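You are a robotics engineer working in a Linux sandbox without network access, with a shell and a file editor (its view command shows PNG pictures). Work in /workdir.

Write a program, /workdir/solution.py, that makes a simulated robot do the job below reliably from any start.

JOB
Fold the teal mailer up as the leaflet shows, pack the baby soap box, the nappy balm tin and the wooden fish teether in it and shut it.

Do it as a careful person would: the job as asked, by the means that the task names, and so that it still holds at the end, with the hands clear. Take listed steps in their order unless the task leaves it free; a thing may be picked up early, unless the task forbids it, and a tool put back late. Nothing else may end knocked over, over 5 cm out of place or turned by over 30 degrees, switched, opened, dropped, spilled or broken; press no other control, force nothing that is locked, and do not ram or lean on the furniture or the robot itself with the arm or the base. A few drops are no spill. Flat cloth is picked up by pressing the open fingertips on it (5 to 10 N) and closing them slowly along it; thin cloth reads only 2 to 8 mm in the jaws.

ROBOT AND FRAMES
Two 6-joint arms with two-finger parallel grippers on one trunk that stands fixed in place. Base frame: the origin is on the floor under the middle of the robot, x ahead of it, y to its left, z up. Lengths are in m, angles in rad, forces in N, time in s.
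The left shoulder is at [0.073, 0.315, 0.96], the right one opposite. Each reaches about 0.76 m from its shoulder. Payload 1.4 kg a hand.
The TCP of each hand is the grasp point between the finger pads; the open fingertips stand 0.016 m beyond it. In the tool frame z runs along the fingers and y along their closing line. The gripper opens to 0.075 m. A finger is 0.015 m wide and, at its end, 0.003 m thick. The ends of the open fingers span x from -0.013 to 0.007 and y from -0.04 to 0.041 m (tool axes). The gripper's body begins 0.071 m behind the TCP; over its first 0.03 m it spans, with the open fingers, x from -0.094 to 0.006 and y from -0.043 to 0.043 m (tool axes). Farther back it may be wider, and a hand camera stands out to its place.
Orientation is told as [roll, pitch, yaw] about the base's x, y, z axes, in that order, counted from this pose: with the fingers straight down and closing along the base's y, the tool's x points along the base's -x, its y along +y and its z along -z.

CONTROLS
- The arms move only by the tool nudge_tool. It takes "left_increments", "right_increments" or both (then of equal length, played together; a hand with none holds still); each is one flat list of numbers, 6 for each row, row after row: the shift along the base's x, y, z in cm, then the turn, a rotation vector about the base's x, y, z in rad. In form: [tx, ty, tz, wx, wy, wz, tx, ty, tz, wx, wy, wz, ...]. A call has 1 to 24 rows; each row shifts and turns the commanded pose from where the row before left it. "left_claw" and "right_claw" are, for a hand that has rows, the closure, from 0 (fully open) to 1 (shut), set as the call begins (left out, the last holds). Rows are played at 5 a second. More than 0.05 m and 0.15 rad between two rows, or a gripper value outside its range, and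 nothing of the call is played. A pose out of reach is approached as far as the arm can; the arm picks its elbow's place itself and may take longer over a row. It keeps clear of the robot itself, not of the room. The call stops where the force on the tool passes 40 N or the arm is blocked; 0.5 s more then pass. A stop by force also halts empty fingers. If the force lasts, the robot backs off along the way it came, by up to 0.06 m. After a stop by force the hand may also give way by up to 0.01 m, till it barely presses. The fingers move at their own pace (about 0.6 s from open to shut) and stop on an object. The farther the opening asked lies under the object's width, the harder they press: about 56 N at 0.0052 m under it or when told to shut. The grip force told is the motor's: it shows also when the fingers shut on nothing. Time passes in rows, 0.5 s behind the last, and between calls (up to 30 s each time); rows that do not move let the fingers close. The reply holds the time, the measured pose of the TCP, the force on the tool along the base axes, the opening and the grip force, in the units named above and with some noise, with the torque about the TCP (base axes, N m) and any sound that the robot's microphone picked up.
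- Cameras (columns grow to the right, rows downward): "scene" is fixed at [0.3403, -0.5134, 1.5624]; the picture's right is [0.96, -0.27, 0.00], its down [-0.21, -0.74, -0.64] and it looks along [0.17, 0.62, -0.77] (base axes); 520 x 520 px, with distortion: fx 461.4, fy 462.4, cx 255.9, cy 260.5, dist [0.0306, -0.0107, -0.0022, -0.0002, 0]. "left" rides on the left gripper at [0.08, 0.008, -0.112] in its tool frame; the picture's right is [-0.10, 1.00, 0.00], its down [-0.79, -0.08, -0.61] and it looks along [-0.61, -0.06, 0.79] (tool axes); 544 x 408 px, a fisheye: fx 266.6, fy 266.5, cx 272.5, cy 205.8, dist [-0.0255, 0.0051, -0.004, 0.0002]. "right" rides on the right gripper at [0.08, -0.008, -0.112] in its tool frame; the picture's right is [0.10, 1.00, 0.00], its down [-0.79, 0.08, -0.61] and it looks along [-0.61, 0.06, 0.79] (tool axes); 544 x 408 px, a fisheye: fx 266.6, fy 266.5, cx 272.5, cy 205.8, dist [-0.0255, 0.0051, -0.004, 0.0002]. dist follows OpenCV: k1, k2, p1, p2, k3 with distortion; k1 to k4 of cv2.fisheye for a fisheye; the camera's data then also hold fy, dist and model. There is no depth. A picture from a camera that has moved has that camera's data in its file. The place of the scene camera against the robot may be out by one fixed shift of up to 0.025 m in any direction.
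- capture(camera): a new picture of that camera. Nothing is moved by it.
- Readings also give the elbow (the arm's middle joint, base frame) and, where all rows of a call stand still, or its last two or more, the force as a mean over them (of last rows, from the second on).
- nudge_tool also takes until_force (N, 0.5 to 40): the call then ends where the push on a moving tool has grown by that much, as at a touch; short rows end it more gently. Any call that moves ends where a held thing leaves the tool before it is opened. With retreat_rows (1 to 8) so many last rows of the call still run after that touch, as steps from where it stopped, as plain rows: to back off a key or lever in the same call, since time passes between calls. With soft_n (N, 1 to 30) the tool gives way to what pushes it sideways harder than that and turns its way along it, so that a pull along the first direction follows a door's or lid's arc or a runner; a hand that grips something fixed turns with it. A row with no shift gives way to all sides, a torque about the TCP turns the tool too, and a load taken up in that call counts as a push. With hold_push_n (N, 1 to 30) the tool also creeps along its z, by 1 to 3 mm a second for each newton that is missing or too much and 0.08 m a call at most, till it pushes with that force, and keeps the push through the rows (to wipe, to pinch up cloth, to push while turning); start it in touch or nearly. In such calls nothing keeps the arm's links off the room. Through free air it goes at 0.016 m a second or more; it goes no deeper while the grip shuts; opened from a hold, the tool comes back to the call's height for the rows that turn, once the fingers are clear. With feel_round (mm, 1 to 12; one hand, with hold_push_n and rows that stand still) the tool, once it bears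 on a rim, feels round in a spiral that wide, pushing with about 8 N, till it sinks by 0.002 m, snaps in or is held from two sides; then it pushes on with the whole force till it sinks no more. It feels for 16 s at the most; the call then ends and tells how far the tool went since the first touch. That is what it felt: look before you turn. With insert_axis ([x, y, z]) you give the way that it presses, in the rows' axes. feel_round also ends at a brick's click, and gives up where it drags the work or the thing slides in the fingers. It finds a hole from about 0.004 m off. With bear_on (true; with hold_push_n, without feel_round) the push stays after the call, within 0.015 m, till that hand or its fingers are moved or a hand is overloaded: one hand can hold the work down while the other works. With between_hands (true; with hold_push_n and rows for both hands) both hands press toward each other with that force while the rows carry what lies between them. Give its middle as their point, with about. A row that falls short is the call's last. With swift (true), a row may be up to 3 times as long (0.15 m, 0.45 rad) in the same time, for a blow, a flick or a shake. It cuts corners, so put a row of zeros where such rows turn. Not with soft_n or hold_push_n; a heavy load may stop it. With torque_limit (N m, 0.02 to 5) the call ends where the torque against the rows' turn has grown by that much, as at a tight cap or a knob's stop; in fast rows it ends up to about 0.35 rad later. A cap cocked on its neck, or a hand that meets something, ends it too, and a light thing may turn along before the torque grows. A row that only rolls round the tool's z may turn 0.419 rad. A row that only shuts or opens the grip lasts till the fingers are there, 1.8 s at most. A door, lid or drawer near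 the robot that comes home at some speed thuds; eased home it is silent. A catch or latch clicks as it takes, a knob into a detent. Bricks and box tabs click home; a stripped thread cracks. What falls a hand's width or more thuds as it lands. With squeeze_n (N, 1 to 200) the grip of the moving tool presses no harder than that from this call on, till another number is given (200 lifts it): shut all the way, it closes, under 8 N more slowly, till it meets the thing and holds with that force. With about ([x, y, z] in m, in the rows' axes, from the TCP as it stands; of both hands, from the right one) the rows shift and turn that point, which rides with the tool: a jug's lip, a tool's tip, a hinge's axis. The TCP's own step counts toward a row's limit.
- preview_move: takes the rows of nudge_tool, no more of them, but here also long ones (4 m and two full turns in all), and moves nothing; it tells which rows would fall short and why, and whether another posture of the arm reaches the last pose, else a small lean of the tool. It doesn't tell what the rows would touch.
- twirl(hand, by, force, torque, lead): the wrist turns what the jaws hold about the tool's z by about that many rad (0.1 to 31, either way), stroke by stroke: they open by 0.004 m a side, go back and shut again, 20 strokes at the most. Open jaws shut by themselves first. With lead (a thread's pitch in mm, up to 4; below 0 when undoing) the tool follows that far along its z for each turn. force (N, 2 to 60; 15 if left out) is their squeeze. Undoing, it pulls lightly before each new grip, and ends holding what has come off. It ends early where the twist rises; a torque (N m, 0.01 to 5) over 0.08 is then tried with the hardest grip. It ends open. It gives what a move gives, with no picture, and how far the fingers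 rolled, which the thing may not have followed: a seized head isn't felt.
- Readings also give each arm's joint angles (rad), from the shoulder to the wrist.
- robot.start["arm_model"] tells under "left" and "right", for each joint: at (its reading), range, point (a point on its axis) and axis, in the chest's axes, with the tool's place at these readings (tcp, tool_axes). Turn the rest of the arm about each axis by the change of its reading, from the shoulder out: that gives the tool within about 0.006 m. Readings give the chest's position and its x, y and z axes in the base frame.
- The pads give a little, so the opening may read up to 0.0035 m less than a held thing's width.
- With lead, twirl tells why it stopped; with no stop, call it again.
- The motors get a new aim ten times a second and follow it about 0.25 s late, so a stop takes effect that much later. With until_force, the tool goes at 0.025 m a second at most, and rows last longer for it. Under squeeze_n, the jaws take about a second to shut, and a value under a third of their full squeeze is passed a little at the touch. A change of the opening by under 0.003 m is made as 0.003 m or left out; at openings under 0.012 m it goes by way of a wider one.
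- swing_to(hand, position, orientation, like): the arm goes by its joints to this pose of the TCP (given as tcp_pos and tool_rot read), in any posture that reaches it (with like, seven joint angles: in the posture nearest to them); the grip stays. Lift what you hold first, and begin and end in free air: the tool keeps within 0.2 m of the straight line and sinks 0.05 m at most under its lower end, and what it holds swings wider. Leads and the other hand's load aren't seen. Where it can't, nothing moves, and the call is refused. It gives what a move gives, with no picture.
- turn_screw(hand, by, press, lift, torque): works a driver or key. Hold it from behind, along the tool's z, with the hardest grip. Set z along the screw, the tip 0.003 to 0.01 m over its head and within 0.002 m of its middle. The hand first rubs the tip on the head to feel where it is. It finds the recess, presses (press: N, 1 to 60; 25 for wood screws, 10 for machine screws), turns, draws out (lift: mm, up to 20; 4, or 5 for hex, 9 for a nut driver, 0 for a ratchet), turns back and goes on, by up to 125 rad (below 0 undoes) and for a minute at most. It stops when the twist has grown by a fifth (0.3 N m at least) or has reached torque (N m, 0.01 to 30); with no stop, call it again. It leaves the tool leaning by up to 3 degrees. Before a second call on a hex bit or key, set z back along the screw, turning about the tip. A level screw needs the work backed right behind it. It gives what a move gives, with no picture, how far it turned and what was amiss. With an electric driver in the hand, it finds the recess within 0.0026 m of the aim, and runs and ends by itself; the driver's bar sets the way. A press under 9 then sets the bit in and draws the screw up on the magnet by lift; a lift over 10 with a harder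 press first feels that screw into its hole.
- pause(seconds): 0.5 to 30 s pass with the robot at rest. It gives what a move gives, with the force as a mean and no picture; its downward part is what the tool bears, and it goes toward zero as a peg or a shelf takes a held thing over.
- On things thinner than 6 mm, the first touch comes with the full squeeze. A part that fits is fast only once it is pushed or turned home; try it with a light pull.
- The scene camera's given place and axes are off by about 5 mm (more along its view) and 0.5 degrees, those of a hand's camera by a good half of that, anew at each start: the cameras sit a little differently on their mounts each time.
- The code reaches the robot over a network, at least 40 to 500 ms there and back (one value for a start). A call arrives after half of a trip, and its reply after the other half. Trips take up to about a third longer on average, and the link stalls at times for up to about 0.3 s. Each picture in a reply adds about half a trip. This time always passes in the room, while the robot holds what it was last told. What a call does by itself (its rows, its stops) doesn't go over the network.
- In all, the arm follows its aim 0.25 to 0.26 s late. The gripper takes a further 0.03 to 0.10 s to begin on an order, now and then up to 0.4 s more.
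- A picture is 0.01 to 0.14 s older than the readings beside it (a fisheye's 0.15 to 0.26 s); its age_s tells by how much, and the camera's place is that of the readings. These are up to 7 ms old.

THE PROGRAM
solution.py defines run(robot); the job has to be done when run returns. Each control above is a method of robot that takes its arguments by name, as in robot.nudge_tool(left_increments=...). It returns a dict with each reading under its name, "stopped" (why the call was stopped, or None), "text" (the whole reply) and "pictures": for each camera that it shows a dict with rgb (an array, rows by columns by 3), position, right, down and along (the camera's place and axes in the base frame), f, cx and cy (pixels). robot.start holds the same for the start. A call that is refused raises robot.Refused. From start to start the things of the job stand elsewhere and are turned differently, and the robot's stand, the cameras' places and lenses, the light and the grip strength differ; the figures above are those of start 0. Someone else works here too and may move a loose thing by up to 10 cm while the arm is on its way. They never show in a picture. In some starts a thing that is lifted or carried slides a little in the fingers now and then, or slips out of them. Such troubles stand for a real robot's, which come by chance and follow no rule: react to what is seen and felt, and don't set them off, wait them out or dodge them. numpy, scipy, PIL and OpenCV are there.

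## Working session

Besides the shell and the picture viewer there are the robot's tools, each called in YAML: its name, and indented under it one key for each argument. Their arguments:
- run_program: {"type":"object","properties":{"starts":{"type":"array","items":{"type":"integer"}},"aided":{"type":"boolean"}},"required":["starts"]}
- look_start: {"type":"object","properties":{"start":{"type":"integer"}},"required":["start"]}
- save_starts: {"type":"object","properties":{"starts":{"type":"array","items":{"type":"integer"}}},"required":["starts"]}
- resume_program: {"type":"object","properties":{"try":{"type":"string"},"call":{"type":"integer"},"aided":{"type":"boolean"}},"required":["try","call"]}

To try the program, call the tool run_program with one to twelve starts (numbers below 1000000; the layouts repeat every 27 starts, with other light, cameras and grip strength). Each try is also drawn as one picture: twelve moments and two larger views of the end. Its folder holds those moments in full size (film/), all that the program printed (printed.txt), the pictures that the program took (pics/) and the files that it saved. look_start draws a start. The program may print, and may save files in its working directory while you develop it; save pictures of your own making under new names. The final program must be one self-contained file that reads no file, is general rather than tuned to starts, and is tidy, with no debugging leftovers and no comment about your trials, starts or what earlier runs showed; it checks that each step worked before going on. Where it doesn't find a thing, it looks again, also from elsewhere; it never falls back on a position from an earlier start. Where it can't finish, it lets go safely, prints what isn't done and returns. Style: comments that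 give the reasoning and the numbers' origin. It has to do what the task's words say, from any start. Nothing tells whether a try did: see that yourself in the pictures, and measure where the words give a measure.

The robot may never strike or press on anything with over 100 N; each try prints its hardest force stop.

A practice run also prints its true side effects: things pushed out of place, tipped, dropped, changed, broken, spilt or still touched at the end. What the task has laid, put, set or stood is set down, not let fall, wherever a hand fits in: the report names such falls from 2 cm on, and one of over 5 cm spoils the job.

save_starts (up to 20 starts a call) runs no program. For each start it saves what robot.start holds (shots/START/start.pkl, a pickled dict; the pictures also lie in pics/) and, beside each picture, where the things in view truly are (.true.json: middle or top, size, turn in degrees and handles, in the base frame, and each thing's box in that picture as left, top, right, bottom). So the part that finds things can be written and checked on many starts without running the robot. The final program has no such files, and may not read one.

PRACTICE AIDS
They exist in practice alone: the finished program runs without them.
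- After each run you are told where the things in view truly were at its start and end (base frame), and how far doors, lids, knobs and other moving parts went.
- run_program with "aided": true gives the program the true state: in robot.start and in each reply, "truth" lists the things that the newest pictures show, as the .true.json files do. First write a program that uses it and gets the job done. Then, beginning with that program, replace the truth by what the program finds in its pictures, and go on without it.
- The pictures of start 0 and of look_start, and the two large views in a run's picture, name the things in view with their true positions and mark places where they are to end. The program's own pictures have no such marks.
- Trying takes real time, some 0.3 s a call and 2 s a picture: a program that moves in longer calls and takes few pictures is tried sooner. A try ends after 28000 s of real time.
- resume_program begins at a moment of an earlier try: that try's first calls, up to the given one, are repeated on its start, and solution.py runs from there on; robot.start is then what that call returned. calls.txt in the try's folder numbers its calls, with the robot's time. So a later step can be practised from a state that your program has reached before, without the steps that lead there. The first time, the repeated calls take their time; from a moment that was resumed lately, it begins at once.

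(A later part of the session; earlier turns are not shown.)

```bash
cd /workdir; cat src/p8_close.py src/p9_run.py src/dev.py src/x_all.py src/x_r.py
```

```text
# ----------------------------------------------------------------------------------- closing

LID_VIEW = {'back': 2, 'lid': 8, 'tuck': 12, 'wing right': 8, 'wing left': 8}


def lid_frame(lid):
    """x along the lid's crease, y up the lid, z out of its inner face."""
    return panel('lid', 89, lid) @ at((0, 111.9, 0))


def hold_side(rig, hand):
    """Press a side wall down, clear of the lid's way, unless the hand does so already."""
    if not hand.push.any():
        look(rig, hand, LID_VIEW)
        bring_back(rig, hand)
        hand.press_on(pose((100, -22, 61), -90, 10, 35), 16)


def on_tuck(lid, tuck, out=12):
    """A fork on the tuck flap, its tips `out` from the crease."""
    return panel('tuck', 89, lid, tuck) @ pose((25, 216.6 + out, 0), 0, 30, 90)


def pinch_tuck(rig, hand):
    """Take the flap from above; a flap that leans back is set upright by the closing fingers."""
    look(rig, hand, LID_VIEW)
    lid, tuck = rig.angles['lid'], rig.angles.get('tuck', 0)
    upright = max(tuck, 10 - lid)
    fork = shift(on_tuck(lid, upright), 0, (on_tuck(lid, tuck, 30) - on_tuck(lid, upright, 30))[1, 3], 0)
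    hand.fly(backed(fork, 65), jaws=64)
    hand.move(fork, step=15)
    hand.move(on_tuck(lid, upright), jaws=20)
    hand.pinch('tuck flap')


def by_lid(lid, u, up, ahead):
    """Fingertips that come from the side and close across the lid."""
    return lid_frame(lid) @ pose((u, up, ahead), 0, 62, 90)


def behind_wing(lid, wing, out=38, jaws=50):
    """The front fingertip on the wing's back, `out` from its crease."""
    u, _, ahead = (92.3, 0, 0) + ry(-wing) @ (out, 0, -3)
    return by_lid(lid, u, 58, ahead - jaws / 2)


def fold_wing(rig, hand):
    """While the other hand holds the lid, sweep the wing round and squeeze it flat against it."""
    holder, name = rig.other(hand), 'wing' + hand.side
    if holder.goal()[2, 3] < 100 and holder.holds_card():
        holder.withdraw(24, 50)
    if hand.holds_card():
        hand.withdraw(30, 70)
    pull = rig.angles['lid'] < -15
    if pull:  # a lid that leans far back is out of the wing hand's reach
        hold_side(rig, hand)
    else:
        hand.rest()
    pinch_tuck(rig, holder)
    if pull:
        push = FREE
        for _ in range(2):
            push = holder.follow(on_tuck(8, 0), push)
        rig.angles.update({'lid': 0, 'tuck': 10})
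        hand.move(shift(hand.goal(), 20, 0, 30))
    look(rig, hand, LID_VIEW, pose((190, -40, 150), -90, 10, 20))
    lid = rig.angles['lid'] + 6
    hand.fly(behind_wing(lid, -14, 80), jaws=50)
    hand.move(*[behind_wing(lid, wing) for wing in (-28, 0, 25, 50, 75, 100, 125, 145)])
    hand.move(by_lid(lid, 66, 54, 6), jaws=16, step=5)
    hand.move(by_lid(lid, 84, 56, 14), jaws=44)
    hand.move(by_lid(lid, 125, 70, 20), by_lid(lid, 170, 100, 30))
    rig.angles[name] = 86
    look(rig, hand, LID_VIEW, pose((190, -40, 150), -90, 10, 20))
    if rig.angles[name] < 75:
        raise Failed('the%s wing has not stayed folded' % hand.side)


def fold_tuck(rig):
    """Crank the flap far over while the lid gives way backwards, which keeps the wrist in range."""
    hand = rig.right
    hold_side(rig, rig.left)
    if not hand.holds_card():
        pinch_tuck(rig, hand)
    hand.move(*[on_tuck(*key) for key in ((-10, 30), (-30, 70), (-42, 105), (-52, 132))])
    hand.move(on_tuck(-30, 100), on_tuck(0, 70))
    hand.withdraw(30, 70)
    rig.angles.update({'lid': -10, 'tuck': 67})
    look(rig, hand, LID_VIEW)
    if rig.angles['tuck'] < 50:
        raise Failed('the tuck flap has not stayed folded')


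def behind_lid(lid, jaws=0, side=0, up=78, back=25):
    """The rear fingertip on the lid's back, `up` from its crease."""
    R = attitude(0, back, side)
    return at(apply(lid_frame(lid), (25, up, -3)) - R[:, 1] * np.sign(R[1, 1]) * jaws / 2, R)


def astride(lid, tuck, down_tuck, tilt, jaws):
    """The front fingertip on the flap's back, and the other finger beyond the lid's corner."""
    R = attitude(0, 25, -tilt)
    front = apply(panel('tuck', 89, lid, tuck), (25, 216.6 + down_tuck, -2))
    return at(front + R[:, 1] * np.sign(R[1, 1]) * jaws / 2, R)


def lower_lid(rig, hand):
    """Push the lid nearly shut once, so that it comes to rest half way."""
    def by_corner(lid):
        """Near the holding hand, or the mailer would swing round that."""
        return shift(behind_lid(lid, up=92, back=np.interp(lid, [0, 50], [40, 25])), -55, 0, 0)

    behind = by_corner(rig.angles['lid'] - 11)
    hand.fly(shift(behind, 185, 0, 40), jaws=0)
    hand.move(shift(behind, 125, 0, 10), behind, step=15)
    push = FREE
    for lid in (5, 20, 35, 50, 65, 80):
        if lid > rig.angles['lid']:
            push = hand.follow(by_corner(lid), push, most=8)
    hand.move(*map(by_corner, (60, 40, 20)))
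    hand.rise(185)
    rig.angles.update({'lid': 42, 'tuck': 67})
    look(rig, hand, LID_VIEW)
    if rig.angles['lid'] < 28:
        raise Failed('the lid has not come down')


def tuck_in(rig, hand):
    """Squeeze the flap in under the lid, and lower it behind the front wall."""
    lid, tuck = rig.angles['lid'], rig.angles['tuck']
    hand.fly(shift(astride(lid, tuck, 41, 0, 75), 0, 0, 45), jaws=75)
    hand.move(astride(lid, tuck, 41, 0, 75))
    # One finger folds the flap until the corner is a sharp wedge; a blunt one would slip away
    # downwards from a squeeze. The pushes are what the crease takes at each angle.
    for tuck, tilt, jaws, push in ((85, 3, 70, 1), (102, 8, 62, 1.5), (118, 14, 54, 2), (130, 20, 44, 2)):
        inward = panel('tuck', 89, 45, tuck)[:3, 2]
        hand.move((astride(45, tuck, 41, tilt, jaws), push * inward), jaws=jaws, step=6)
    hand.move((astride(46, 137, 41, 24, 35), (0, 1, 0)), jaws=35, step=6)
    hand.move(astride(47, 141, 41, 27, 28), jaws=28, step=6)
    look(rig, hand, LID_VIEW, None, guesses=[{'lid': 48, 'tuck': 135}, {'lid': 60, 'tuck': 120}])
    rig.angles.update({'lid': 42, 'tuck': 70})  # if it were let go here
    hand.move(*[(astride(lid, 140, 41, lid - 22, 28), (0, -0.5, -2)) for lid in (54, 60, 67)], step=6)
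    if hand.lag() > 20:
        raise Failed('the tuck flap has not gone in')
    for key in ((68, 127, 38, 38, 35), (69, 110, 33, 28, 44)):
        hand.move((astride(*key), (0, -0.5, -2)), jaws=key[-1], step=6)
    hand.move((behind_lid(71, 52, -15, 75), (0, 0, -2)), jaws=52, step=6)
    hand.move((behind_lid(74, 60, 0, 75), (0, 0, -2)), jaws=60, step=6)


def shut_lid(rig):
    """Bring the lid down, get the flap in and press the lid home, from wherever it stands."""
    hand = rig.right
    hold_side(rig, rig.left)
    if rig.angles['lid'] < 28:
        lower_lid(rig, hand)
    if rig.angles['lid'] < 68:
        tuck_in(rig, hand)
    else:
        hand.fly(shift(behind_lid(74, 60), 0, 0, 40), jaws=60)
    for lid, press in ((80, 3), (90, 3), (90, 10)):
        hand.move((behind_lid(lid, 60), (0, 0, -press)), step=6)
        if hand.lag() > 16:
            raise Failed('the lid does not go down')
    hand.rise(130)
    rig.left.relax()
    rig.left.move(shift(rig.left.goal(), 10, 0, 60))
    rig.left.rest()
    look(rig, hand, {'lid': 4, 'tuck': 4},
         guesses=[{'lid': lid, 'tuck': tuck} for lid, tuck in ((42, 70), (76, 98), (89, 90))])
    if rig.angles['lid'] < 85:
        raise Failed('the lid has not stayed shut')
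    hand.rest()


# ------------------------------------------------------------------------------ the whole job

def set_down(rig):
    """Put what is carried on the table, unless it has slipped out."""
    hand, thing, _ = rig.carried
    if abs(hand.opening() - thing.width) > 12:
        rig.carried = thing.pose = None
        return
    if np.abs(hand.goal()[:2, 3]).max() < 170:  # over the mailer
        hand.rise(CARRY)
        hand.fly(pose((210, -20, CARRY), -90, PACK_LEAN))
    hand.lower(GRIP_LEVEL)
    release(rig)


def let_go(rig):
    """Free both hands and take them clear; a move that fails here doesn't bar the others."""
    if rig.carried:
        with suppress(Failed):
            set_down(rig)
    rig.carried = None
    for hand in rig.hands:
        with suppress(Failed):
            hand.relax()
            hand.grip(min(75, hand.opening() + 25), squeeze_n=200)
            hand.move(backed(hand.goal(), 50), step=12)
    for hand in rig.hands:
        with suppress(Failed):
            hand.rise(min(hand.goal()[2, 3] + 30, 200))
            hand.rest()


def attempt(rig, step, *arguments, tries=3):
    """Do a step; where its checks fail, let go and begin it again."""
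    for left in range(tries - 1, -1, -1):
        try:
            return step(rig, *arguments)
        except Failed as why:
            if not left:
                raise
            print('%s: %s; trying again' % (step.__name__, why))
            let_go(rig)


STEPS = [('calibrate the arms', calibrate),
         ('slide the mailer into reach', slide_blank),
         ('lift the lid wing', lift_wing),
         ('raise the back wall', raise_back),
         ('raise the front wall', raise_front),
         ('fold in the left ears', fold_ears, 'left'),
         ('lock the left side wall', roll_side, 'left'),
         ('fold in the right ears', fold_ears, 'right'),
         ('lock the right side wall', roll_side, 'right'),
         ('pack the baby soap box', pack, 'soap'),
         ('pack the nappy balm tin', pack, 'tin'),
         ('pack the wooden fish teether', pack, 'fish'),
         ('fold in the right wing', fold_wing, 'right'),
         ('fold in the left wing', fold_wing, 'left'),
         ('fold the tuck flap', fold_tuck),
         ('shut the lid', shut_lid)]


def run(robot):
    rig = Rig(robot)
    for done, (_, step, *names) in enumerate(STEPS):
        try:
            attempt(rig, step, *[getattr(rig, name) for name in names])
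        except Failed as why:
            let_go(rig)
            print('Stopped, as %s. Not done: %s.' % (why, '; '.join(row[0] for row in STEPS[done:])))
            return
    print('The mailer is folded, packed and shut.')
# ---- development only
import pickle, os, sys, traceback, time
np.set_printoptions(suppress=True, precision=2, linewidth=200)
TRUE={'front wall':'front','back wall':'back','lid':'lid','tuck flap':'tuck'}
for _s in ('right','left'):
    for _k,_v in (('front ear','front ear'),('back ear','back ear'),('outer wall','outer'),('wall top','top'),('inner wall','inner'),('lid wing','wing')): TRUE[_s+' '+_k]=_v+' '+_s
def short(n): return ''.join(w[0] for w in n.split()) if ' ' in n else n[:5]
class Spy:
    def __init__(s,robot):
        s.robot=robot; s.start=robot.start; s.Refused=robot.Refused; s.n=0; s.log=[]; s.ang={}; s.seen={}; s.box=None; s.tilt=0; s.items={}; s.last=robot.start; s.note(robot.start)
    def note(s,r):
        ang={}; piv={}; B=None
        for t in r.get('truth') or []:
            n=t['name'][12:]
            if t['name']=='teal mailer': B=on_table(*(1000*np.array(t['centre'][:2])),t['yaw']); s.tilt=t['tilt']
            elif n in TRUE and t['name'].startswith('teal'): ang[TRUE[n]]=t['now']; piv[TRUE[n]]=1000*np.array(t['pivot'])
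            elif 'yaw' in t and 'centre' in t: s.items[t['name'].split()[1]]=np.r_[1000*np.array(t['centre']),t['yaw'],t['tilt']]
        if B is not None and s.tilt<2:
            ks=[k for k in ('front','back','outer left','outer right') if k in piv]
            if len(ks)>2:
                A=np.array([[0,0]]+[PANELS[k][1][:2] for k in ks]); C=np.array([B[:2,3]]+[piv[k][:2] for k in ks]); y=np.degrees(np.angle((((C-C.mean(0))@[1,1j])*((A-A.mean(0))@[1,1j]).conj()).sum()))
                B=on_table(*(C.mean(0)-rz(y)[:2,:2]@A.mean(0)),y)
        if B is not None: s.box=B
        s.ang.update(ang); s.seen=ang
    def __getattr__(s,f):
        def call(**a):
            r=getattr(s.robot,f)(**a); s.n+=1; s.note(r)
            if f=='capture': s.log.append(dict(n=s.n,cam=a['camera'],pic=r['pictures'][a['camera']],r={k:v for k,v in s.last.items() if k not in('pictures','truth')},box=s.box,tilt=s.tilt,ang=dict(s.ang),seen=dict(s.seen),items=dict(s.items),tag=''))
            elif f!='preview_move':
                s.last=r; extra=[l for l in r['text'].split('\n') if not l.startswith(('time_s','left_','right_','chest','left joints','right joints','stops so far'))]
                if extra: say('   !',s.n,' | '.join(extra)[:200])
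            return r
        return call
_view=Rig.view
def _logged(s,hand):
    v=_view(s,hand); s.robot.log[-1].update(pose=v.pose,clear=np.packbits(v.clear),q=hand.joints(),mount=hand.mount,errors=hand.arm.errors.copy(),place=hand.place(),guess=(s.box,dict(s.angles)),tag=[f.name for f in traceback.extract_stack() if f.name not in('_logged','view','look','measure','_measure')][-1]); return v
Rig.view=_logged
def dump(spy):
    for l in spy.log:
        if not isinstance(l['pic']['rgb'],bytes): l['pic']=dict(l['pic'],rgb=cv2.imencode('.png',l['pic']['rgb'])[1].tobytes())
    pickle.dump(dict(start={k:v for k,v in spy.start.items() if k not in('pictures',)},log=spy.log),open('log.pkl','wb'))
# ---- staged runner with checkpoints
LOG=open('log.txt','w',buffering=1)
def say(*a): _print(*a,file=LOG)
SPY=None
def gauge(M): return SPY.G@M
def rel(A,B):
    d=inverse(A)@B; return '(%.0f %.0f %.1f)'%(d[0,3],d[1,3],yaw_of(d))
def wrapf(owner,name,after):
    f=getattr(owner,name) if not isinstance(owner,dict) else owner[name]
    def g(*a,**k):
        r=f(*a,**k); after(r,*a,**k); return r
    g.__name__=name
    if isinstance(owner,dict): owner[name]=g
    else: setattr(owner,name,g)
def _sight(r,c,h,v):
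    if SPY.box is not None and c.blank is not None:
        if SPY.stage=='calibrate': SPY.G=c.blank@inverse(SPY.box)
        say('#%d sight'%SPY.n,h.name,r,'surprise %.0f'%c.surprise,'err',rel(gauge(SPY.box),c.blank),'mid',apply(c.blank,MIDDLE)[:2].round(),'yaw %.1f'%yaw_of(c.blank))
wrapf(Calibration,'sight',_sight)
def _seek(r,t,v,near,radius):
    x=SPY.items.get(t.name.split()[1]); say("#%d seek"%SPY.n,t.name.split()[1],radius,'%.2f'%r[0],r[1][:2,3].round(),'err',rel(gauge(on_table(x[0],x[1],x[3])),r[1]) if x is not None else '?')
wrapf(Thing,'seek',_seek)
wrapf(Hand,'touch',lambda r,h,M,n: say('#%d touch'%SPY.n,h.name,r[:3,3].round(1),'F',h.force().round()))
wrapf(globals(),'pick',lambda r,g,t,l: say('#%d picked'%SPY.n,t.name,r and round(r.opening(),1)))
def items(rig): return ' '.join('%s(%.0f %.0f %.0f y%.0f t%.0f)'%(k,*apply(inverse(SPY.box),x[:3]),wrap(x[3]-yaw_of(SPY.box)),x[4]) for k,x in SPY.items.items() if k in('soap','balm','fish')) if SPY.box is not None else ''
wrapf(globals(),'release',lambda r,g: say('#%d released'%SPY.n,items(g)))
ORACLE=False; PEEK=False
def state(names=None):
    S=SPY; return ' '.join('%s=%d%s'%(short(k),round(v),'' if k in S.seen else '?') for k,v in S.ang.items() if abs(v)>2 and (names is None or k in names))
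_look=look
def look(rig,hand,spreads,*a,**k):
    S=SPY; who=traceback.extract_stack()[-2].name
    try: fit=_look(rig,hand,spreads,*a,**k)
    except Failed as e:
        say('#%d look FAILED'%S.n,who,e,state()); raise
    l=S.log[-1]; l['spreads']=spreads; l['G']=S.G; l['slide']=k.get('slide',8)
    if S.box is not None:
        S.capture(camera='scene'); S.log.pop(); l.update(box=S.box,ang=dict(S.ang),seen={**l['seen'],**S.seen},tilt=S.tilt)
        say('#%d look'%l['n'],who,hand.name,'%d/%d'%(fit.matched.sum(),len(fit.matched)),'err',rel(gauge(S.box),rig.box),'moved',rel(l['guess'][0],rig.box),' '.join('%s %d/%d%s'%(short(h),round(rig.angles[h]),round(S.ang.get(h,0)),'' if h in l['seen'] else '?') for h in spreads),'| off:',' '.join('%s %d/%d'%(short(h),rig.angles.get(h,0),v) for h,v in S.ang.items() if h not in spreads and abs(rig.angles.get(h,0)-v)>6),'tilt %d'%S.tilt if S.tilt>1 else '')
        if ORACLE: rig.box=gauge(S.box); rig.angles.update(S.ang)
    else: say('#%d look'%l['n'],who,hand.name,'%d/%d'%(fit.matched.sum(),len(fit.matched)),'moved',rel(l['guess'][0],rig.box),' '.join('%s %d'%(short(h),round(rig.angles[h])) for h in spreads))
    return fit
def _good(r,f,share):
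    if traceback.extract_stack()[-3].name=='lift_front':
        M=f.error@f.box; say('#%d tipped'%SPY.n,'%d/%d'%(f.matched.sum(),len(f.matched)),'tilt %.0f/%.0f'%(np.degrees(np.arccos(M[2,2])),SPY.tilt),M[:3,3].round(),gauge(SPY.box)[:2,3].round() if SPY.box is not None else '',state())
wrapf(Fit,'good',_good)
_play=Rig.play; STATES=[]
KEY=lambda r: np.r_[r['time_s']/2000,r['left_tcp_pos'],r['right_tcp_pos'],r['left_tool_rot'],r['right_tool_rot'],r['left_opening'],r['right_opening']]
def snapshot(rig,stage):
    spy=SPY; state=dict(rig={k:v for k,v in rig.__dict__.items() if k not in('robot','reply','left','right','hands','calibration','things','carried','soap','fish','tin')},hands=[dict({k:v for k,v in h.__dict__.items() if k!='rig'},arm=h.arm.__dict__) for h in rig.hands],cal={k:v for k,v in rig.calibration.__dict__.items() if k!='hands'},things=[t.__dict__ for t in rig.things])
    return (stage,state,spy.G,spy.n,spy.ang,spy.items,spy.box)
def _played(s,paths,jaws,**o):
    try: _play(s,paths,jaws,**o); STATES.append((KEY(s.reply),pickle.dumps(snapshot(s,SPY.stage))))
    finally:
        if SPY.stage.startswith(PEEK_IN) or TRACE:
            f=[f for f in traceback.extract_stack() if f.name not in('_played','move','grip','travel','fly','follow','rise','pinch','withdraw','g','rest')][-1]
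            if f.name not in('touch','press_on','look') and SPY.stage not in('calibrate','slide_blank'):
                x=''
                if SPY.stage.startswith(PEEK_IN) and SPY.box is not None:
                    SPY.capture(camera='scene'); SPY.log[-1]['tag']='%s:%d'%(f.name,f.lineno); x=(items(s) if SPY.stage.startswith('pack') else state(WATCH if 'side' in SPY.stage or 'ears' in SPY.stage else ['lid','tuck','wing left','wing right']))+' box'+rel(s.box,gauge(SPY.box))+(' tilt %d'%SPY.tilt if SPY.tilt>1 else '')
                say('  #%d %s:%d'%(SPY.n,f.name,f.lineno),*['%s %s lag %s F %s op %.1f'%(h.name[0],h.tip().round().astype(int),(h.goal()[:3,3]-h.tip()).round().astype(int),h.force().round().astype(int),h.opening()) for h in paths],x)
Rig.play=_played
PEEK_IN=(); TRACE=True; WATCH=None
nm=lambda s: '_'.join([s[1].__name__,*map(str,s[2:])])
_print=print
def print(*a): _print(*a); say('PRINT',*a)
def staged(robot,until=None,steps=None,source=None,then=None):
    global SPY
    SPY=spy=Spy(robot); spy.G=np.eye(4); first=0; r=robot.start; D='/workdir/v/st2/'; os.makedirs(D,exist_ok=True); t0=time.time()
    key=lambda r: np.r_[r['time_s']/2000,r['left_tcp_pos'],r['right_tcp_pos'],r['left_tool_rot'],r['right_tool_rot']]
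    if r['time_s']>0:
        d,f=min((norm(np.array([float(x) for x in f[:-4].split('_')])-key(r)),f) for f in os.listdir(D)); say('resume',d)
        blob=open(D+f,'rb').read()
        if source: d,blob=min((norm(k-KEY(r)),b) for k,b in pickle.load(open('/workdir/runs/%s/states.pkl'%source,'rb'))); say('exact',d)
        stage,state,spy.G,spy.n,ang,spy.items,box=pickle.loads(blob); spy.ang={**ang,**spy.ang}; spy.box=box if spy.box is None else spy.box
        rig=Rig.__new__(Rig); make=lambda c,d: (lambda o: (o.__dict__.update(d),o)[1])(c.__new__(c))
        rig.__dict__.update(state['rig']); rig.robot=spy; rig.reply=r; rig.carried=None; rig.left,rig.right=rig.hands=tuple(make(Hand,dict({'jaws':0,**h},rig=rig,arm=make(Arm,h['arm']))) for h in state['hands'])
        rig.calibration=make(Calibration,dict(state['cal'],hands=rig.hands)); rig.soap,rig.tin,rig.fish=rig.things=things_to_pack()
        for a,b in zip(rig.things,state['things']): a.pose,a.packed=b['pose'],b['packed']
        if d>.01:
            _print('resume mismatch',d)
            for h in rig.hands: h.restart()
            rig.box=gauge(spy.box); rig.angles.update(spy.ang)
        first=[nm(s) for s in STEPS].index(then or stage) if then or not steps else 0
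    else: rig=Rig(spy)
    try:
        for step in [('',f) for f in steps or []]+(STEPS[first:] if then or not steps else []):
            spy.stage=nm(step)
            if step[0] and (step is not STEPS[first] or steps):
                rig.call('pause',seconds=.5)
                pickle.dump(snapshot(rig,nm(step)),open(D+'_'.join('%.4f'%x for x in key(rig.reply))+'.pkl','wb'))
            say('==== %s at call %d, t=%.0f, real %.0f'%(nm(step),spy.n,rig.reply['time_s'],time.time()-t0))
            if nm(step)==until: break
            attempt(rig,step[1],*[getattr(rig,n) for n in step[2:]],tries=TRIES)
        print('ok',spy.n)
    except Exception as e:
        say(traceback.format_exc()); print('FAILED in',spy.stage,spy.n,repr(e)[:150])
        for c in ('scene','left','right'): spy.capture(camera=c)
    dump(spy); pickle.dump(STATES,open('states.pkl','wb'))
TRIES=3
ORACLE=False; PEEK_IN=("shut",); TRIES=3; WATCH=[n+s for n in ('outer','top','inner') for s in(' left',' right')]+['back']
def run(robot): staged(robot)
ORACLE=False; PEEK_IN=('roll',); TRIES=1; WATCH=[n+s for n in ('outer','top','inner') for s in(' left',' right')]+['back']
def run(robot):
    staged(robot,until='fold_ears_right')
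```

```bash
cd /workdir; cat src/p5_table.py; cat l.sh s.sh r.sh; cat tools/tab.py
```

```text
# ------------------------------------------------------------------- getting the table ready

# The fingers hide what lies beyond them, so the far part of the table takes a leaning hand.
LOOKOUTS = [pose((360, -50, 230), -90), pose((370, 70, 220), -90, 22),
            pose((210, -50, 240), -90), pose((220, 70, 240), -90, 22), pose((500, 0, 220), -90, 15)]
# Postures like those of the folding, turned far enough to tell each joint's error from the rest.
POSTURES = [pose((130, -50, 200), -90), pose((60, 0, 130), -90), pose((110, 40, 85), -90, 40, 20),
            pose((150, 60, 75), -90, 0, 60), pose((40, 130, 75), -90, 30, 80),
            pose((60, 40, 90), -135, 20), pose((100, 100, 75), -20, 35),
            pose((60, -50, 75), 0, 30, -55), pose((30, 60, 170), 0, 25, -10)]
GRIP_LEVEL = 5   # fingertips this far above a thing's foot
PACK_LEAN = 28   # lifts the gripper's broad back over the mailer's back wall
GRIP_LEANS = (-12, 0, 14, PACK_LEAN, 40)


def sight_blank(rig, hand):
    """Measure the flat blank from where the hand is, if that is over it, or from the lookouts."""
    for lookout in [None] * bool(hand.goal()[0, 3] < 230) + POSTURES[:1] + LOOKOUTS[2::-1]:
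        if lookout is not None:
            rig.other(hand).rest()
            hand.rise(130)
            hand.fly(hand.fixed(lookout))
        if rig.calibration.sight(hand, rig.view(hand)):
            return rig.calibration.blank
    raise Failed('the flat mailer is not to be seen')


def calibrate(rig):
    for hand in rig.hands:
        hand.fly(REST, jaws=0)
    for hand in rig.hands:
        hand.fly(hand.fixed(POSTURES[0]))
        x, y, _ = apply(sight_blank(rig, hand), MIDDLE)
        rig.box = on_table(np.clip(x - 45, 370, 420), np.clip(y, -60, 80), -90)
        seen = 0
        for M in POSTURES[1:]:
            if hand.margin(M) > 0:
                hand.fly(M)
                seen += rig.calibration.sight(hand, rig.view(hand))
        hand.rest()
        if seen < 4:
            raise Failed('too few pictures calibrate the %s arm' % hand.name)
    # Far enough out to lie on the table, as it did, and near enough to be reached.
    rig.box = on_table(np.clip(x - 90, 378, 410), 0, -90)


def apart(rig, thing, M):
    """How far M is from the nearest other thing; soap and fish pass for each other in a picture."""
    return min([norm((M - other.pose)[:2, 3]) for other in rig.things
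                if other is not thing and other.pose is not None] + [np.inf])


def find_things(rig):
    """Look from one lookout after another until each thing has been seen."""
    for lookout in LOOKOUTS:
        for hand in rig.hands:
            sought = [thing for thing in rig.things if thing.pose is None]
            if sought and hand.margin(hand.fixed(lookout)) > 0:
                hand.rise(130)
                hand.fly(hand.fixed(lookout), jaws=0)
                view = rig.view(hand)
                hand.rest()
                near = np.array([500, view.pose[1, 3], TABLE])
                hits = [(*thing.seek(view, near, 290), thing) for thing in sought]
                for score, M, thing in sorted(hits, key=lambda hit: -hit[0]):
                    if score > 0.88 and apart(rig, thing, M) > 45:
                        thing.pose = M
    missing = [thing.name for thing in rig.things if thing.pose is None]
    if missing:
        for thing in rig.things:  # it may lie where another is believed to be
            thing.pose = thing.pose if thing.packed else None
        raise Failed('the %s is not to be seen' % ' and the '.join(missing))


def hand_for(rig, point):
    return rig.left if point[1] > rig.box[1, 3] else rig.right


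def finger_room(hand, thing, G):
    """How far the open fingertips at the grip G stay from the other things."""
    tips = apply(hand.to_base(G), block((-8, 8), (-43, 43), [0]))
    return min([-cv2.pointPolygonTest(np.float32(other.outline), (x, y), True)
                for other in hand.rig.things if other is not thing and other.pose is not None
                for x, y, _ in apply(inverse(other.pose), tips)] + [np.inf])


def best_grip(hand, thing, leans=GRIP_LEANS):
    """A grip across the thing's narrow side that is free and well within reach, or None."""
    M = hand.to_own(thing.pose)
    grips = [(min(0.3, hand.margin(G, shift(G, 0, 0, 70)), finger_room(hand, thing, G) / 60)
              - abs(lean - PACK_LEAN) / 500 - abs(wrap(azimuth + 90)) / 5000, G)
             for azimuth in (range(0, 360, 15) if thing.round else yaw_of(M) + np.array([0, 180]))
             for lean in leans for G in [pose(apply(M, (thing.waist, 0, GRIP_LEVEL)), azimuth, lean)]]
    margin, G = max(grips, key=lambda grip: grip[0])
    return G if margin > 0.04 else None


def pull_pose(hand, thing):
    """Fingertips on a thing's top, leaning to the shoulder; past 43 degrees the pads lift off."""
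    M = hand.to_own(thing.pose)
    way = (hand.to_own(at(hand.arm.points[0])) - M)[:3, 3]
    azimuth = np.degrees(np.arctan2(way[1], way[0]))
    return max((pose(apply(M, (x, 0, thing.HEIGHT + 3)), azimuth, lean)
                for lean in (38, 43) for x in (0, -24, 24)),
               key=lambda M: min(0.1, hand.margin(M)))


def pull_closer(hand, thing):
    M = pull_pose(hand, thing)
    way = 70 * rz(yaw_of(M))[:, 0]
    hand.fly(shift(M, 0, 0, 40), jaws=12)
    M = hand.touch(M, 6)
    hand.move((shift(M, *way), (0, 0, -6)), step=6)
    hand.move(shift(M, *way + (0, 0, 40)))
    thing.pose = shift(thing.pose, *hand.axes() @ (0.8 * way))


def sight_thing(rig, hand, thing, G):
    """The thing's pose, seen from just above the grip G or more steeply; None if it isn't seen."""
    for lookout in shift(G, 0, 0, 70), pose(G[:3, 3] + (0, 0, 100), yaw_of(G), -8):
        if hand.margin(lookout) > 0:
            hand.fly(lookout, jaws=75)
            score, M = thing.seek(rig.view(hand), thing.pose[:3, 3], 130)
            # A weak match is believed if it falls just where the thing was seen before.
            moved = norm((M - thing.pose)[:3, 3])
            if score > np.interp(moved, [5, 15], [0.45, 0.88]) and apart(rig, thing, M) > 45:
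                return M
    return None


def pick(rig, thing, leans):
    """Take the thing up, after a last look from close by. Return the hand, or None."""
    for _ in range(12):
        lost = thing.pose is None
        if lost:
            find_things(rig)
        hand = hand_for(rig, thing.pose[:3, 3])
        G = best_grip(hand, thing, leans)
        if G is None and len(leans) == 1:
            return None
        rig.other(hand).rest()
        hand.rise(75)
        was, seen = thing.pose, sight_thing(rig, hand, thing, pull_pose(hand, thing) if G is None else G)
        # Glare may hide it from close by; then the place where it has just been found will do.
        thing.pose = was if seen is None and lost else seen
        if thing.pose is None or norm((thing.pose - was)[:3, 3]) > 12:
            continue
        G = best_grip(hand, thing, leans)
        if G is None:
            if len(leans) > 1:
                pull_closer(hand, thing)
            continue
        if norm(turn_between(G, hand.goal())) > 0.2:
            hand.fly(shift(G, 0, 0, 70))
        hand.move(shift(G, 0, 0, 30), G, step=12)
        if hand.force()[2] < 9:  # more would be a finger standing on the thing
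            hand.grip(0, squeeze_n=20)
            if abs(hand.opening() - thing.width) < 9:
                rig.carried = hand, thing, inverse(hand.aim) @ thing.pose
                return hand
            hand.grip(75, squeeze_n=200)
    raise Failed('the %s could not be picked up' % thing.name)


def release(rig):
    """Open the carrying hand just enough, and note where that leaves the thing."""
    hand, thing, in_hand = rig.carried
    M, rig.carried = hand.place() @ in_hand, None
    thing.pose = on_table(*M[:2, 3], yaw_of(M))
    hand.grip(thing.width + 12, squeeze_n=200)


def stroke(blank, goal, share):
    """The blank's pose a share of the way to the goal, turning about its middle."""
    return blend(blank @ at(MIDDLE), goal @ at(MIDDLE), share) @ inverse(at(MIDDLE))


def room_for(rig, thing, M, swept):
    """How far a thing at M stays from the folding hands, the sliding blank and the other things."""
    rim = apply(M, np.c_[thing.outline, np.zeros(len(thing.outline))])
    u, v, _ = apply(inverse(rig.box), rim).T
    # The gripper's body comes down to the things' height up to 335 mm beside the side walls.
    return min(np.maximum(np.abs(u) - np.where(v < 90, 335, 270), v - 300).min(),
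               np.linalg.norm(rim[:, None] - swept, axis=2).min() - 25, apart(rig, thing, M) - 95)


def parking_grip(rig, hand, thing, swept, lean):
    """The grip at the free place nearest the middle, where the table is surest to be, or None."""
    for y in range(280, 520, 15):
        for x in range(565, 400, -30):
            M = on_table(x, -y * hand.flip[0, 0], 0)
            G = pose(hand.to_own(M)[:3, 3] + (0, 0, GRIP_LEVEL), -90, lean)
            if room_for(rig, thing, M, swept) > 8 and hand.margin(G, shift(G, 0, 0, 70)) > 0.04:
                return G
    return None


def park(rig, thing, swept):
    """Move a thing to a free place, lying so that it is easy to take. It is carried low."""
    hand = pick(rig, thing, GRIP_LEANS)
    G = parking_grip(rig, hand, thing, swept, -np.degrees(np.arcsin(hand.goal()[2, 0])))
    if G is not None:
        hand.rise(35)
        hand.fly(shift(G, 0, 0, 30))
        hand.move(G)
    release(rig)
    hand.rise(75)


def pull_lane(rig, thing):
    """The ground that a thing will be pulled over, which is none if it can be gripped."""
    hand = hand_for(rig, thing.pose[:3, 3])
    if thing.packed or best_grip(hand, thing) is not None:
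        return np.zeros((0, 3))
    x, y, _ = hand.arm.points[0] - thing.pose[:3, 3]
    return apply(on_table(*thing.pose[:2, 3], np.degrees(np.arctan2(y, x))),
                 block(range(0, 181, 20), (-35, 0, 35), [0]))


def make_room(rig, swept):
    """Park what lies in the way or is hard to take; tell whether anything was moved."""
    moved = False
    for thing in sorted(rig.things, key=lambda thing: (len(pull_lane(rig, thing)), thing.pose[0, 3])):
        hand = hand_for(rig, thing.pose[:3, 3])
        clear = np.vstack([swept] + [pull_lane(rig, other) for other in rig.things if other is not thing])
        awkward = best_grip(hand, thing, [PACK_LEAN]) is None or room_for(rig, thing, thing.pose, clear) < 0
        if awkward and not thing.packed and parking_grip(rig, hand, thing, clear, PACK_LEAN) is not None:
            attempt(rig, park, thing, clear)
            moved = True
    return moved


def press_poses(hand, blank, turn, moves):
    """Fingertip poses 80 mm from the blank's middle, as it is slid by `moves` and turned."""
    shares, arm = np.linspace(-0.5, 0.5, 6), 80 * hand.axes()[:, 0]
    points = [hand.to_own(at(apply(blank, MIDDLE) + (t + 0.5) * moves + rz(turn * t) @ arm))[:3, 3]
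              for t in shares]
    azimuths = -90 + hand.flip[0, 0] * turn * shares  # the pads would brake the turn otherwise
    # The hand leads and the fingertips trail: pushed ahead, they would dig in or skip.
    u, v, _ = (points[-1] - points[0]) / norm(points[-1] - points[0])
    return max(([pose((*p[:2], 2 * HALF), azimuth, back - 20 * v, side + 8 * u)
                 for p, azimuth in zip(points, azimuths)]
                for back, side in ((4, 4), (14, 4), (14, 18), (28, 18), (28, 35))),
               key=lambda path: min(0.12, hand.margin(path[0], path[-1], shift(path[-1], 0, 0, 50))))


def drag(rig, turn, moves):
    """One stroke with both hands' fingertips pressed on the blank."""
    paths = {hand: press_poses(hand, rig.calibration.blank, turn, moves) for hand in rig.hands}
    for hand in rig.hands:
        hand.rise(75)
    rig.play({hand: hand.plan(hand.arc(shift(path[0], 0, 0, 45)), 35)
              for hand, path in paths.items()}, dict.fromkeys(rig.hands, 0))
    for hand, path in paths.items():
        level = hand.touch(path[0], 7)[2, 3] - path[0][2, 3]
        path = [shift(M, 0, 0, level) for M in path]
        ways = np.gradient([M[:3, 3] for M in path], axis=0)
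        # The soft wrists have to be led by about the friction that they will meet.
        paths[hand] = [(M, 4 * way / norm(way) - (0, 0, 7)) for M, way in zip(path, ways)]
        paths[hand] += [(path[-1], (0, 0, -3)), shift(path[-1], 0, 0, 40)]
    rig.play({hand: hand.plan(keys, 6) for hand, keys in paths.items()}, {})
    rig.play({hand: hand.plan(hand.arc(hand.fixed(pose((140, -30, 150), -90, 5))), 30)
              for hand in rig.hands}, {})


def slide_blank(rig):
    """Clear the way, and drag the blank to the working place stroke by stroke."""
    rims = np.vstack([EDGE_POINT[::3], block(range(-80, 81, 40), range(-80, 241, 40), [0])])
    find_things(rig)
    for _ in range(16):
        blank = sight_blank(rig, rig.right)
        moves = apply(rig.box, MIDDLE) - apply(blank, MIDDLE)
        turn = wrap(yaw_of(rig.box) - yaw_of(blank))
        if make_room(rig, np.vstack([apply(stroke(blank, rig.box, t), rims)
                                     for t in np.linspace(0, 1, 13)])):
            continue
        if norm(moves) < 12 and abs(turn) < 3:
            rig.box = blank
            return
        if moves[0] > 25:  # it has crept towards the table's edge: first push it back
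            turn = 0
        share = 1 / max(1, abs(turn) / 40, norm(moves) / 120)  # the hands have to stay apart
        turn, moves = share * turn, share * moves
        drag(rig, 1.3 * turn, 1.1 * moves)  # the fingertips slip by about that much
        rig.calibration.blank = shift(blank @ about(MIDDLE, rz(turn)), *moves)
        rig.calibration.forget_blank()
    raise Failed('the mailer could not be slid into place')


#!/bin/bash
# l.sh [n lines] [run]: tail of the newest run's logs
r=${2:-$(ls runs | sort -n | tail -1 | cut -d_ -f1)}
for d in runs/${r}_*; do echo "--- $d"; grep -v "^ *File\|Traceback\|^    [a-z~^]" $d/log.txt | tail -${1:-25} | cut -c1-${3:-190}; done
#!/bin/bash
# s.sh run: one line a roll attempt
for d in runs/$1_*; do echo "--- $d"; grep "roll_side:\|raise_side:\|gather_side\|click\|touch [a-z]* .\(9\|10\)[0-9]\.[0-9]* *-\?[0-9.]* *[56]\|PRINT roll\|==== roll" $d/log.txt | python3 -c "
import sys,re
out=''
for l in sys.stdin:
    m=re.search(r'(\w+):(\d+) . \[ *(\S+) +(\S+) +(\S+)\] lag \[.*? (\S+)\] F \[.*?(\S+)\] op (\S+)',l)
    if m: out+=' %s,%s/%s%s'%(m[3],m[5],round(float(m[8])),'F'+m[7] if abs(int(m[7]))>5 else '') if int(m[5])<70 and int(m[3])<110 else ''
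    elif 'click' in l: out+=' CLICK'
    elif 'touch' in l: out+=' T'+l.split(']')[0].split()[-1]
    elif 'PRINT' in l: out+=' FAIL\n'
    else: out+='\n'+l.split()[1][10]+':'
print(out.strip())
"; done
#!/bin/bash
# r.sh run [from to]: roll trace
grep "_side:\|_side \|click\|touch\|PRINT\|stopped" runs/$1/log.txt | sed 's/[a-z]*_side//; s/ [bf]e[lr]=[-0-9]*//g; s/  */ /g; s/lag //; s/back=[0-9]*//; s/?//g; s/stopped in row.*left the tool.*/slip/' | cut -c1-150 | sed -n "${2:-1},${3:-99}p"
from lg import *
import sys,numpy as np
def tab(a,s):
    o,t,i=[np.radians(a.get(k+' '+s,0)) for k in('outer','top','inner')]
    return 103.3+58.1*np.cos(o)+6.7*np.cos(o+t)+59.4*np.cos(o+t+i), 1.4+58.1*np.sin(o)+6.7*np.sin(o+t)+59.4*np.sin(o+t+i), np.degrees(o),np.degrees(t)
for r in sys.argv[1:]:
    st,log=load(r)
    for s in('left','right'):
        out=[]
        for l in log:
            if l['ang'].get('inner '+s,0)>75 and 'roll_side' in l['tag'] and 'top '+s in l['seen']:
                u,z,o,t=tab(l['ang'],s)
                if u>88 and (len(out)==0 or not out[-1].endswith('L')): out.append('%.1f/%.1f(o%.1f b%.0f op%.1f)%s'%(u,z,o,l['ang'].get('back',0),1000*l['r'][s+'_opening'],'L' if t>85 else ''))
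        if out: print(r,s,' '.join(out))
```

```bash
cd /workdir; ls runs | tail -12; ./r.sh 113_start3 14; ./r.sh 112_start3 14; ./s.sh 111
```

```text
109_start3
109_start5
109_start8
110_start5
111_start1
111_start15
111_start18
111_start21
111_start26
111_start3
112_start3
113_start3
 #332 :1566 l [87 -9 51] [ 0 -1 -1] F [-2 3 0] op 47.9 il=35 tl=71 ol=87  box(-2 -1 0.3)
 #334 :1566 l [ 97 -10 55] [-3 0 1] F [ 0 2 -1] op 29.2 il=33 tl=73 ol=86  box(-2 -1 0.3)
 ! 335 slip
 #337 :1566 l [ 98 -10 58] [-2 0 1] F [ 8 -4 8] op 19.7 il=26 tl=66 ol=91  box(-2 -1 0.3)
 #339 :1567 l [98 -9 47] [-2 -1 3] F [ 5 -1 24] op 21.1 il=62 tl=81 ol=90  box(-2 -1 0.3)
 #341 :1568 l [ 95 -15 46] [-1 5 4] F [ 1 -3 0] op 30.9 il=49 tl=77 ol=86  box(-2 -1 0.3)
 #343 :1569 l [ 92 -11 12] [-2 1 2] F [ 3 -3 4] op 30.9 il=68 tl=89 ol=90  box(-2 -1 0.3)
 ! 344 slip
 #346 :1571 l [ 94 -10 14] [-1 0 3] F [0 4 1] op 23.5 il=92 tl=73 ol=90  box(-2 -1 0.3)
 #348 :1572 l [99 -9 16] [-1 -1 4] F [-1 4 -5] op 13.9 il=105 tl=70 ol=90  box(-2 -1 0.3)
 #350 :1575 l [101 -10 16] [-3 0 4] F [1 3 0] op 9.2 il=111 tl=69 ol=90  box(-2 -1 0.3)
 ! 351 heard: click, click
 #352 :1579 l [104 -15 6] [-3 5 10] F [0 0 8] op 9.2 il=100 tl=80 ol=90  box(-3 -2 0.6)
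 #356 :1582 l [102 -15 5] [ 1 -1 0] F [0 0 1] op 26.2 il=100 tl=80 ol=90  box(-3 -2 0.6)
 #358 :1583 l [ 98 -13 77] [4 0 3] F [-1 0 -3] op 26.2 il=100 tl=80 ol=90  box(-3 -2 0.6)
 #360 :1585 l [97 -6 74] [1 1 1] F [ 4 -5 0] op 0.0 il=100 tl=80 ol=90  box(-3 -2 0.6)
#369 touch left [94.5 -4.5 50.4] F [ 2. -3. 3.]
 #371 :1588 l [87 4 26] [ 8 -8 25] F [-1 -1 3] op 0.0 il=99 tl=80 ol=90  box(-3 -2 0.5)
 #373 :1589 l [92 -5 76] [3 0 4] F [ 0 0 -1] op 0.0 il=99 tl=80 ol=90  box(-3 -2 0.5)
#376 look left 156/172 err (1 4 -0.2) moved (-3 2 0.4) back 88/88 lid -30/-29 | off: il 90/99 tl 90/79 wr 6/13 
PRINT ok 378
 #332 :1565 l [87 -9 52] [ 0 -1 -2] F [-1 2 0] op 48.3 il=35 tl=71 ol=87  box(-2 -2 0.3)
 #334 :1565 l [ 96 -10 55] [-2 0 1] F [-1 2 -1] op 29.2 il=34 tl=74 ol=87  box(-2 -2 0.3)
 #336 :1566 l [ 93 -12 16] [-2 2 -2] F [ 0 -1 4] op 29.2 il=83 tl=75 ol=89  box(-2 -2 0.3)
 #338 :1569 l [ 97 -11 15] [-4 1 2] F [ 2 -1 -4] op 23.1 il=91 tl=73 ol=90  box(-2 -2 0.3)
 #340 :1570 l [100 -11 17] [-3 1 3] F [-2 2 -4] op 13.3 il=106 tl=70 ol=90  box(-2 -2 0.3)
 #342 :1573 l [102 -12 18] [-4 2 2] F [1 0 0] op 8.8 il=111 tl=68 ol=90  box(-2 -2 0.2)
 #344 :1577 l [104 -14 14] [-2 2 4] F [ 1 1 14] op 8.8 il=111 tl=69 ol=90  box(-3 -2 0.5)
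 #346 :1577 l [104 -15 11] [0 1 3] F [-1 -1 16] op 8.8 il=110 tl=71 ol=90  box(-3 -2 0.7)
 #348 :1577 l [104 -17 8] [0 2 3] F [-2 -1 14] op 9.2 il=108 tl=72 ol=90  box(-3 -2 0.7)
 #352 :1580 l [104 -18 8] [0 1 0] F [ 0 0 -1] op 25.8 il=108 tl=71 ol=90  box(-3 -2 0.7)
 #354 :1581 l [103 -18 80] [1 2 0] F [ 0 1 -2] op 25.8 il=108 tl=71 ol=90  box(-3 -2 0.7)
 #356 :1583 l [102 -6 77] [-1 1 -2] F [ 2 -4 0] op 0.0 il=108 tl=71 ol=90  box(-3 -2 0.8)
 ! 362 heard: click, click
#362 touch left [100. -2.5 64.7] F [-1. 3. 19.]
 #364 :1587 l [101 -4 94] [-1 1 1] F [ 0 -1 -2] op 0.0 il=99 tl=80 ol=90  box(-4 -2 0.6)
#367 look left 158/176 err (1 3 0.0) moved (-3 1 0.6) back 88/88 lid -28/-27 | off: il 90/99 tl 90/80 wr 6/13 
#386 touch left [ 44.2 -53.5 40.5] F [ 1. -0. 8.]
 #408 :1513 r [250 -10 71] [ 0 0 -1] F [-2 -3 1] op 0.0 il=99 tl=80 ol=90  box(1 -2 0.3)
 #410 :1514 r [242 -10 9] [ 0 0 -2] F [0 0 2] op 0.0 il=99 tl=80 ol=90  box(1 -2 0.3)
 #412 :1515 l [ 49 -55 48] [0 0 0] F [-3 1 10] op 2.7 il=99 tl=80 ol=90  box(1 -5 -2.2) tilt 8
 #414 :1516 r [208 -11 16] [0 1 1] F [ 0 1 -1] op 0.0 il=99 tl=80 ol=90  box(1 -5 -2.2) tilt 8
 #416 :1517 l [ 46 -57 39] [-3 2 0] F [ 1 -1 19] op 2.7 il=99 tl=80 ol=90  or=11 tr=7 ir=7 box(3 -6 -1.9)
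 #418 :1519 r [186 -8 63] [-2 -2 2] F [ 0 2 -4] op 0.0 il=99 tl=80 ol=90  or=34 tr=10 ir=9 box(5 -4 -1.8)
 #420 :1521 r [185 -8 72] [-1 -2 1] F [ 1 1 -3] op 43.5 il=99 tl=80 ol=90  or=51 tr=8 ir=7 box(5 -4 -1.8)
 #422 :1522 r [126 -9 96] [-2 -1 1] F [ 2 -4 -1] op 43.5 il=99 tl=80 ol=90  or=89 tr=6 ir=5 box(5 -4 -1.8)
#424 look right 249/283 err (-3 0 0.0) moved (2 -4 -1.9) front 87/89 back 88/88 lid -29/-29 or 88/89 | off: il 90/99 tl 90/80 
 #427 :1527 r [114 -7 93] [ 0 -3 1] F [ 0 4 -1] op 21.4 il=99 tl=80 ol=90  or=90 tr=5 ir=4 box(3 -0 -0.0)
 #429 :1528 r [82 -9 68] [-4 -1 -2] F [ 4 -2 1] op 21.4 il=99 tl=80 ol=90  or=90 tr=70 ir=12 box(3 -0 -0.0)
 #431 :1532 r [82 -8 66] [ 2 -2 0] F [-2 4 0] op 68.0 il=99 tl=80 ol=90  or=90 tr=77 ir=10 box(3 -0 -0.0)
 #433 :1533 r [84 -8 49] [ 2 -2 -2] F [0 1 3] op 68.0 il=99 tl=80 ol=90  or=90 tr=93 ir=10 box(3 -0 -0.0)
 #435 :1565 r [86 -8 50] [ 1 -2 0] F [-2 3 1] op 48.3 il=99 tl=80 ol=90  or=87 tr=95 ir=8 box(3 -0 -0.0)
 #437 :1565 r [94 -9 55] [ 0 -1 1] F [-2 2 0] op 31.6 il=99 tl=80 ol=90  or=89 tr=88 ir=6 box(3 -0 -0.0)
 #439 :1566 r [ 93 -10 15] [-2 0 -1] F [1 0 4] op 29.2 il=99 tl=80 ol=90  or=90 tr=99 ir=58 box(3 -0 -0.0)
 #441 :1569 r [ 95 -10 15] [-1 0 2] F [ 1 0 -4] op 24.1 il=99 tl=80 ol=90  or=90 tr=88 ir=74 box(3 -0 -0.0)
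 #443 :1570 r [98 -9 17] [-1 -1 3] F [ 0 4 -6] op 15.0 il=99 tl=80 ol=90  or=90 tr=71 ir=102 box(3 0 0.1)
 #445 :1573 r [101 -10 17] [-3 0 3] F [0 2 0] op 8.8 il=99 tl=80 ol=90  or=90 tr=70 ir=110 box(3 0 0.0)
 #447 :1577 r [103 -12 14] [-2 2 3] F [ 0 -2 16] op 8.8 il=99 tl=80 ol=90  or=90 tr=72 ir=108 box(3 -1 -0.3)
 #449 :1577 r [103 -11 13] [0 0 2] F [-1 -1 18] op 8.8 il=99 tl=80 ol=90  or=90 tr=75 ir=105 box(3 -1 -0.3)
 #451 :1577 r [103 -12 10] [0 1 2] F [ 0 -3 20] op 8.8 il=99 tl=80 ol=90  or=90 tr=78 ir=102 box(3 -1 -0.3)
 #455 :1580 r [102 -11 11] [ 2 -1 0] F [ 2 -2 0] op 25.8 il=99 tl=80 ol=90  or=90 tr=78 ir=101 box(3 -1 -0.3)
 #457 :1581 r [102 -12 80] [0 0 0] F [ 1 0 -1] op 25.8 il=99 tl=80 ol=90  or=90 tr=78 ir=101 box(3 -1 -0.3)
 #459 :1583 r [101 -6 76] [-1 1 -1] F [ 3 -4 0] op 0.0 il=99 tl=80 ol=90  or=90 tr=78 ir=101 box(3 -1 -0.3)
 ! 464 heard: click, click
#466 touch right [99.4 -3.7 62.3] F [ 0. -2. 21.]
 #468 :1587 r [100 -3 89] [0 0 3] F [ 0 -2 0] op 0.0 il=99 tl=80 ol=90  or=90 tr=94 ir=86 box(3 -1 -0.3)
#471 look right 165/179 err (-0 3 -0.2) moved (3 2 -0.4) back 89/89 lid -29/-29 | off: il 90/99 tl 90/80 
PRINT ok 473
--- runs/111_start1
T4.3
l: 53,39/3 52,35/3F26 80,68/22 84,67/68 86,49/68 85,50/48 95,56/31 92,15/31 96,16/22 99,19/15 101,19/9 102,19/9F19 104,18/8 103,19/8F26 104,19/26 T64.7 95,63/0F25 FAIL
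 77,52/75 82,45/58 90,49/48 99,54/31 93,14/31 97,15/23 101,18/13 102,18/9 104,18/9F17 105,18/9 105,17/9F22 105,18/26 CLICK T63.5
--- runs/111_start15
T6.1
l: 52,40/3F7 53,37/3F26 82,67/22 83,66/68 86,50/68 86,51/48 94,56/29 92,16/30 95,17/22 99,18/14 101,19/8 100,20/8F18 102,18/8 102,19/8F26 100,19/26 T67. 79,61/0F22 FAIL
 77,53/75 81,45/58 89,48/48 98,53/31 93,14/31 97,14/22 100,17/16 102,17/9 101,15/9F12 102,13/9 102,7/9F14 102,6/26 CLICK T65.6
r: 48,47/3F9 45,39/3F17 82,68/22 84,66/68 86,49/68 87,50/48 95,55/31 92,14/31 96,17/23 99,19/14F-8 101,19/9 101,20/9F10 102,19/9 102,18/9F15 102,20/26 T63.3 100,64/0F25 FAIL
 72,58/75 81,47/58 89,50/48 97,55/31 90,16/31 93,16/23 98,18/14 99,18/8 98,19/8F17 99,18/8 99,17/8F22 99,17/26 T63.6 97,64/0F27 FAIL
 70,56/75 80,45/58 89,48/48 97,54/31 90,14/31 93,16/23 97,17/13 98,17/9 CLICK 98,16/9F14 98,16/26 T63.1
--- runs/111_start18
T5.2 T4.3
l: 53,38/2 55,35/2F26 81,67/22 84,66/68 86,50/68 86,50/48 94,57/29 92,16/30 94,17/22 98,20/14 100,20/9 99,21/9F18 101,20/9 100,21/9F22 98,20/26 T65.9 75,60/0F20 FAIL
 76,54/75 81,46/58 89,49/48 98,55/31 92,15/31 96,15/22 99,19/15 101,19/9 101,20/9F18 102,19/9 103,19/9F24 101,20/26 T65.1 81,61/0F24 FAIL
 78,54/75 81,46/58 89,49/48 98,54/31 92,15/31 96,16/22 100,18/13 101,19/9 100,20/9F18 102,19/9 102,18/9F22 101,18/26 T66.2 79,61/0F23
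--- runs/111_start21
l: 53,41/3F6 53,37/3F24 81,68/22 86,66/68 87,50/68 87,50/48 95,56/31 92,15/31 95,17/23 99,19/14 101,19/9 101,18/9F12 103,17/9 CLICK 102,16/9F18 103,15/26 T64.
r: 51,47/3F9 47,40/3F20 83,68/21 84,66/68 85,50/68 87,51/48 95,56/31 92,16/31 96,20/22 101,21/14F-6 101,23/9 102,21/9 102,23/9 102,20/10F9 100,24/26 CLICK T61.6
--- runs/111_start26
l: 56,40/3 57,37/3F25 82,68/22 85,66/68 87,49/68 87,50/48 96,54/31 92,16/31 97,17/21 99,19/15 101,19/9 101,18/9F14 102,17/9 102,11/9F12 103,11/26 CLICK T64.1
r: 50,48/3F10 46,40/3F20 83,67/22 84,66/68 86,49/68 86,50/48 95,55/31 91,15/31 95,18/23 99,22/15 101,22/9 101,22/9F12 104,20/9F-8 101,21/9F18 99,23/26 T63.5 98,63/0F23 FAIL
 75,56/75 81,47/58 89,50/48 97,55/31 89,15/31 94,16/23 97,19/13 99,19/9 97,21/8F18 99,19/8 98,19/8F21 98,19/26 T63.4 95,63/0F26 FAIL
 75,55/75 80,45/58 89,49/48 97,55/31 89,15/31 94,16/23 97,18/13 99,18/9 CLICK 100,16/9F11 100,16/26 T63.7
--- runs/111_start3
l: 54,39/3 55,36/3F24 82,68/22 85,66/68 86,49/68 87,51/48 97,56/29 93,16/29 96,16/23 99,18/15 101,18/9 101,20/9F18 102,18/9 105,18/9F24 104,18/26 T65.3 90,62/0F24 FAIL
 78,53/75 81,46/58 90,48/48 98,53/31 93,14/31 97,15/22 100,16/15 102,16/9 102,16/9F19 104,14/9 103,14/9F28 99,14/26 T67.1 79,61/0F23 FAIL
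 77,52/75 81,44/58 89,48/48 97,52/31 93,14/31 97,14/22 101,15/14 102,17/9 101,17/8F16 103,15/8 102,15/8F25 100,16/26 T66.5 79,61/0F23
```

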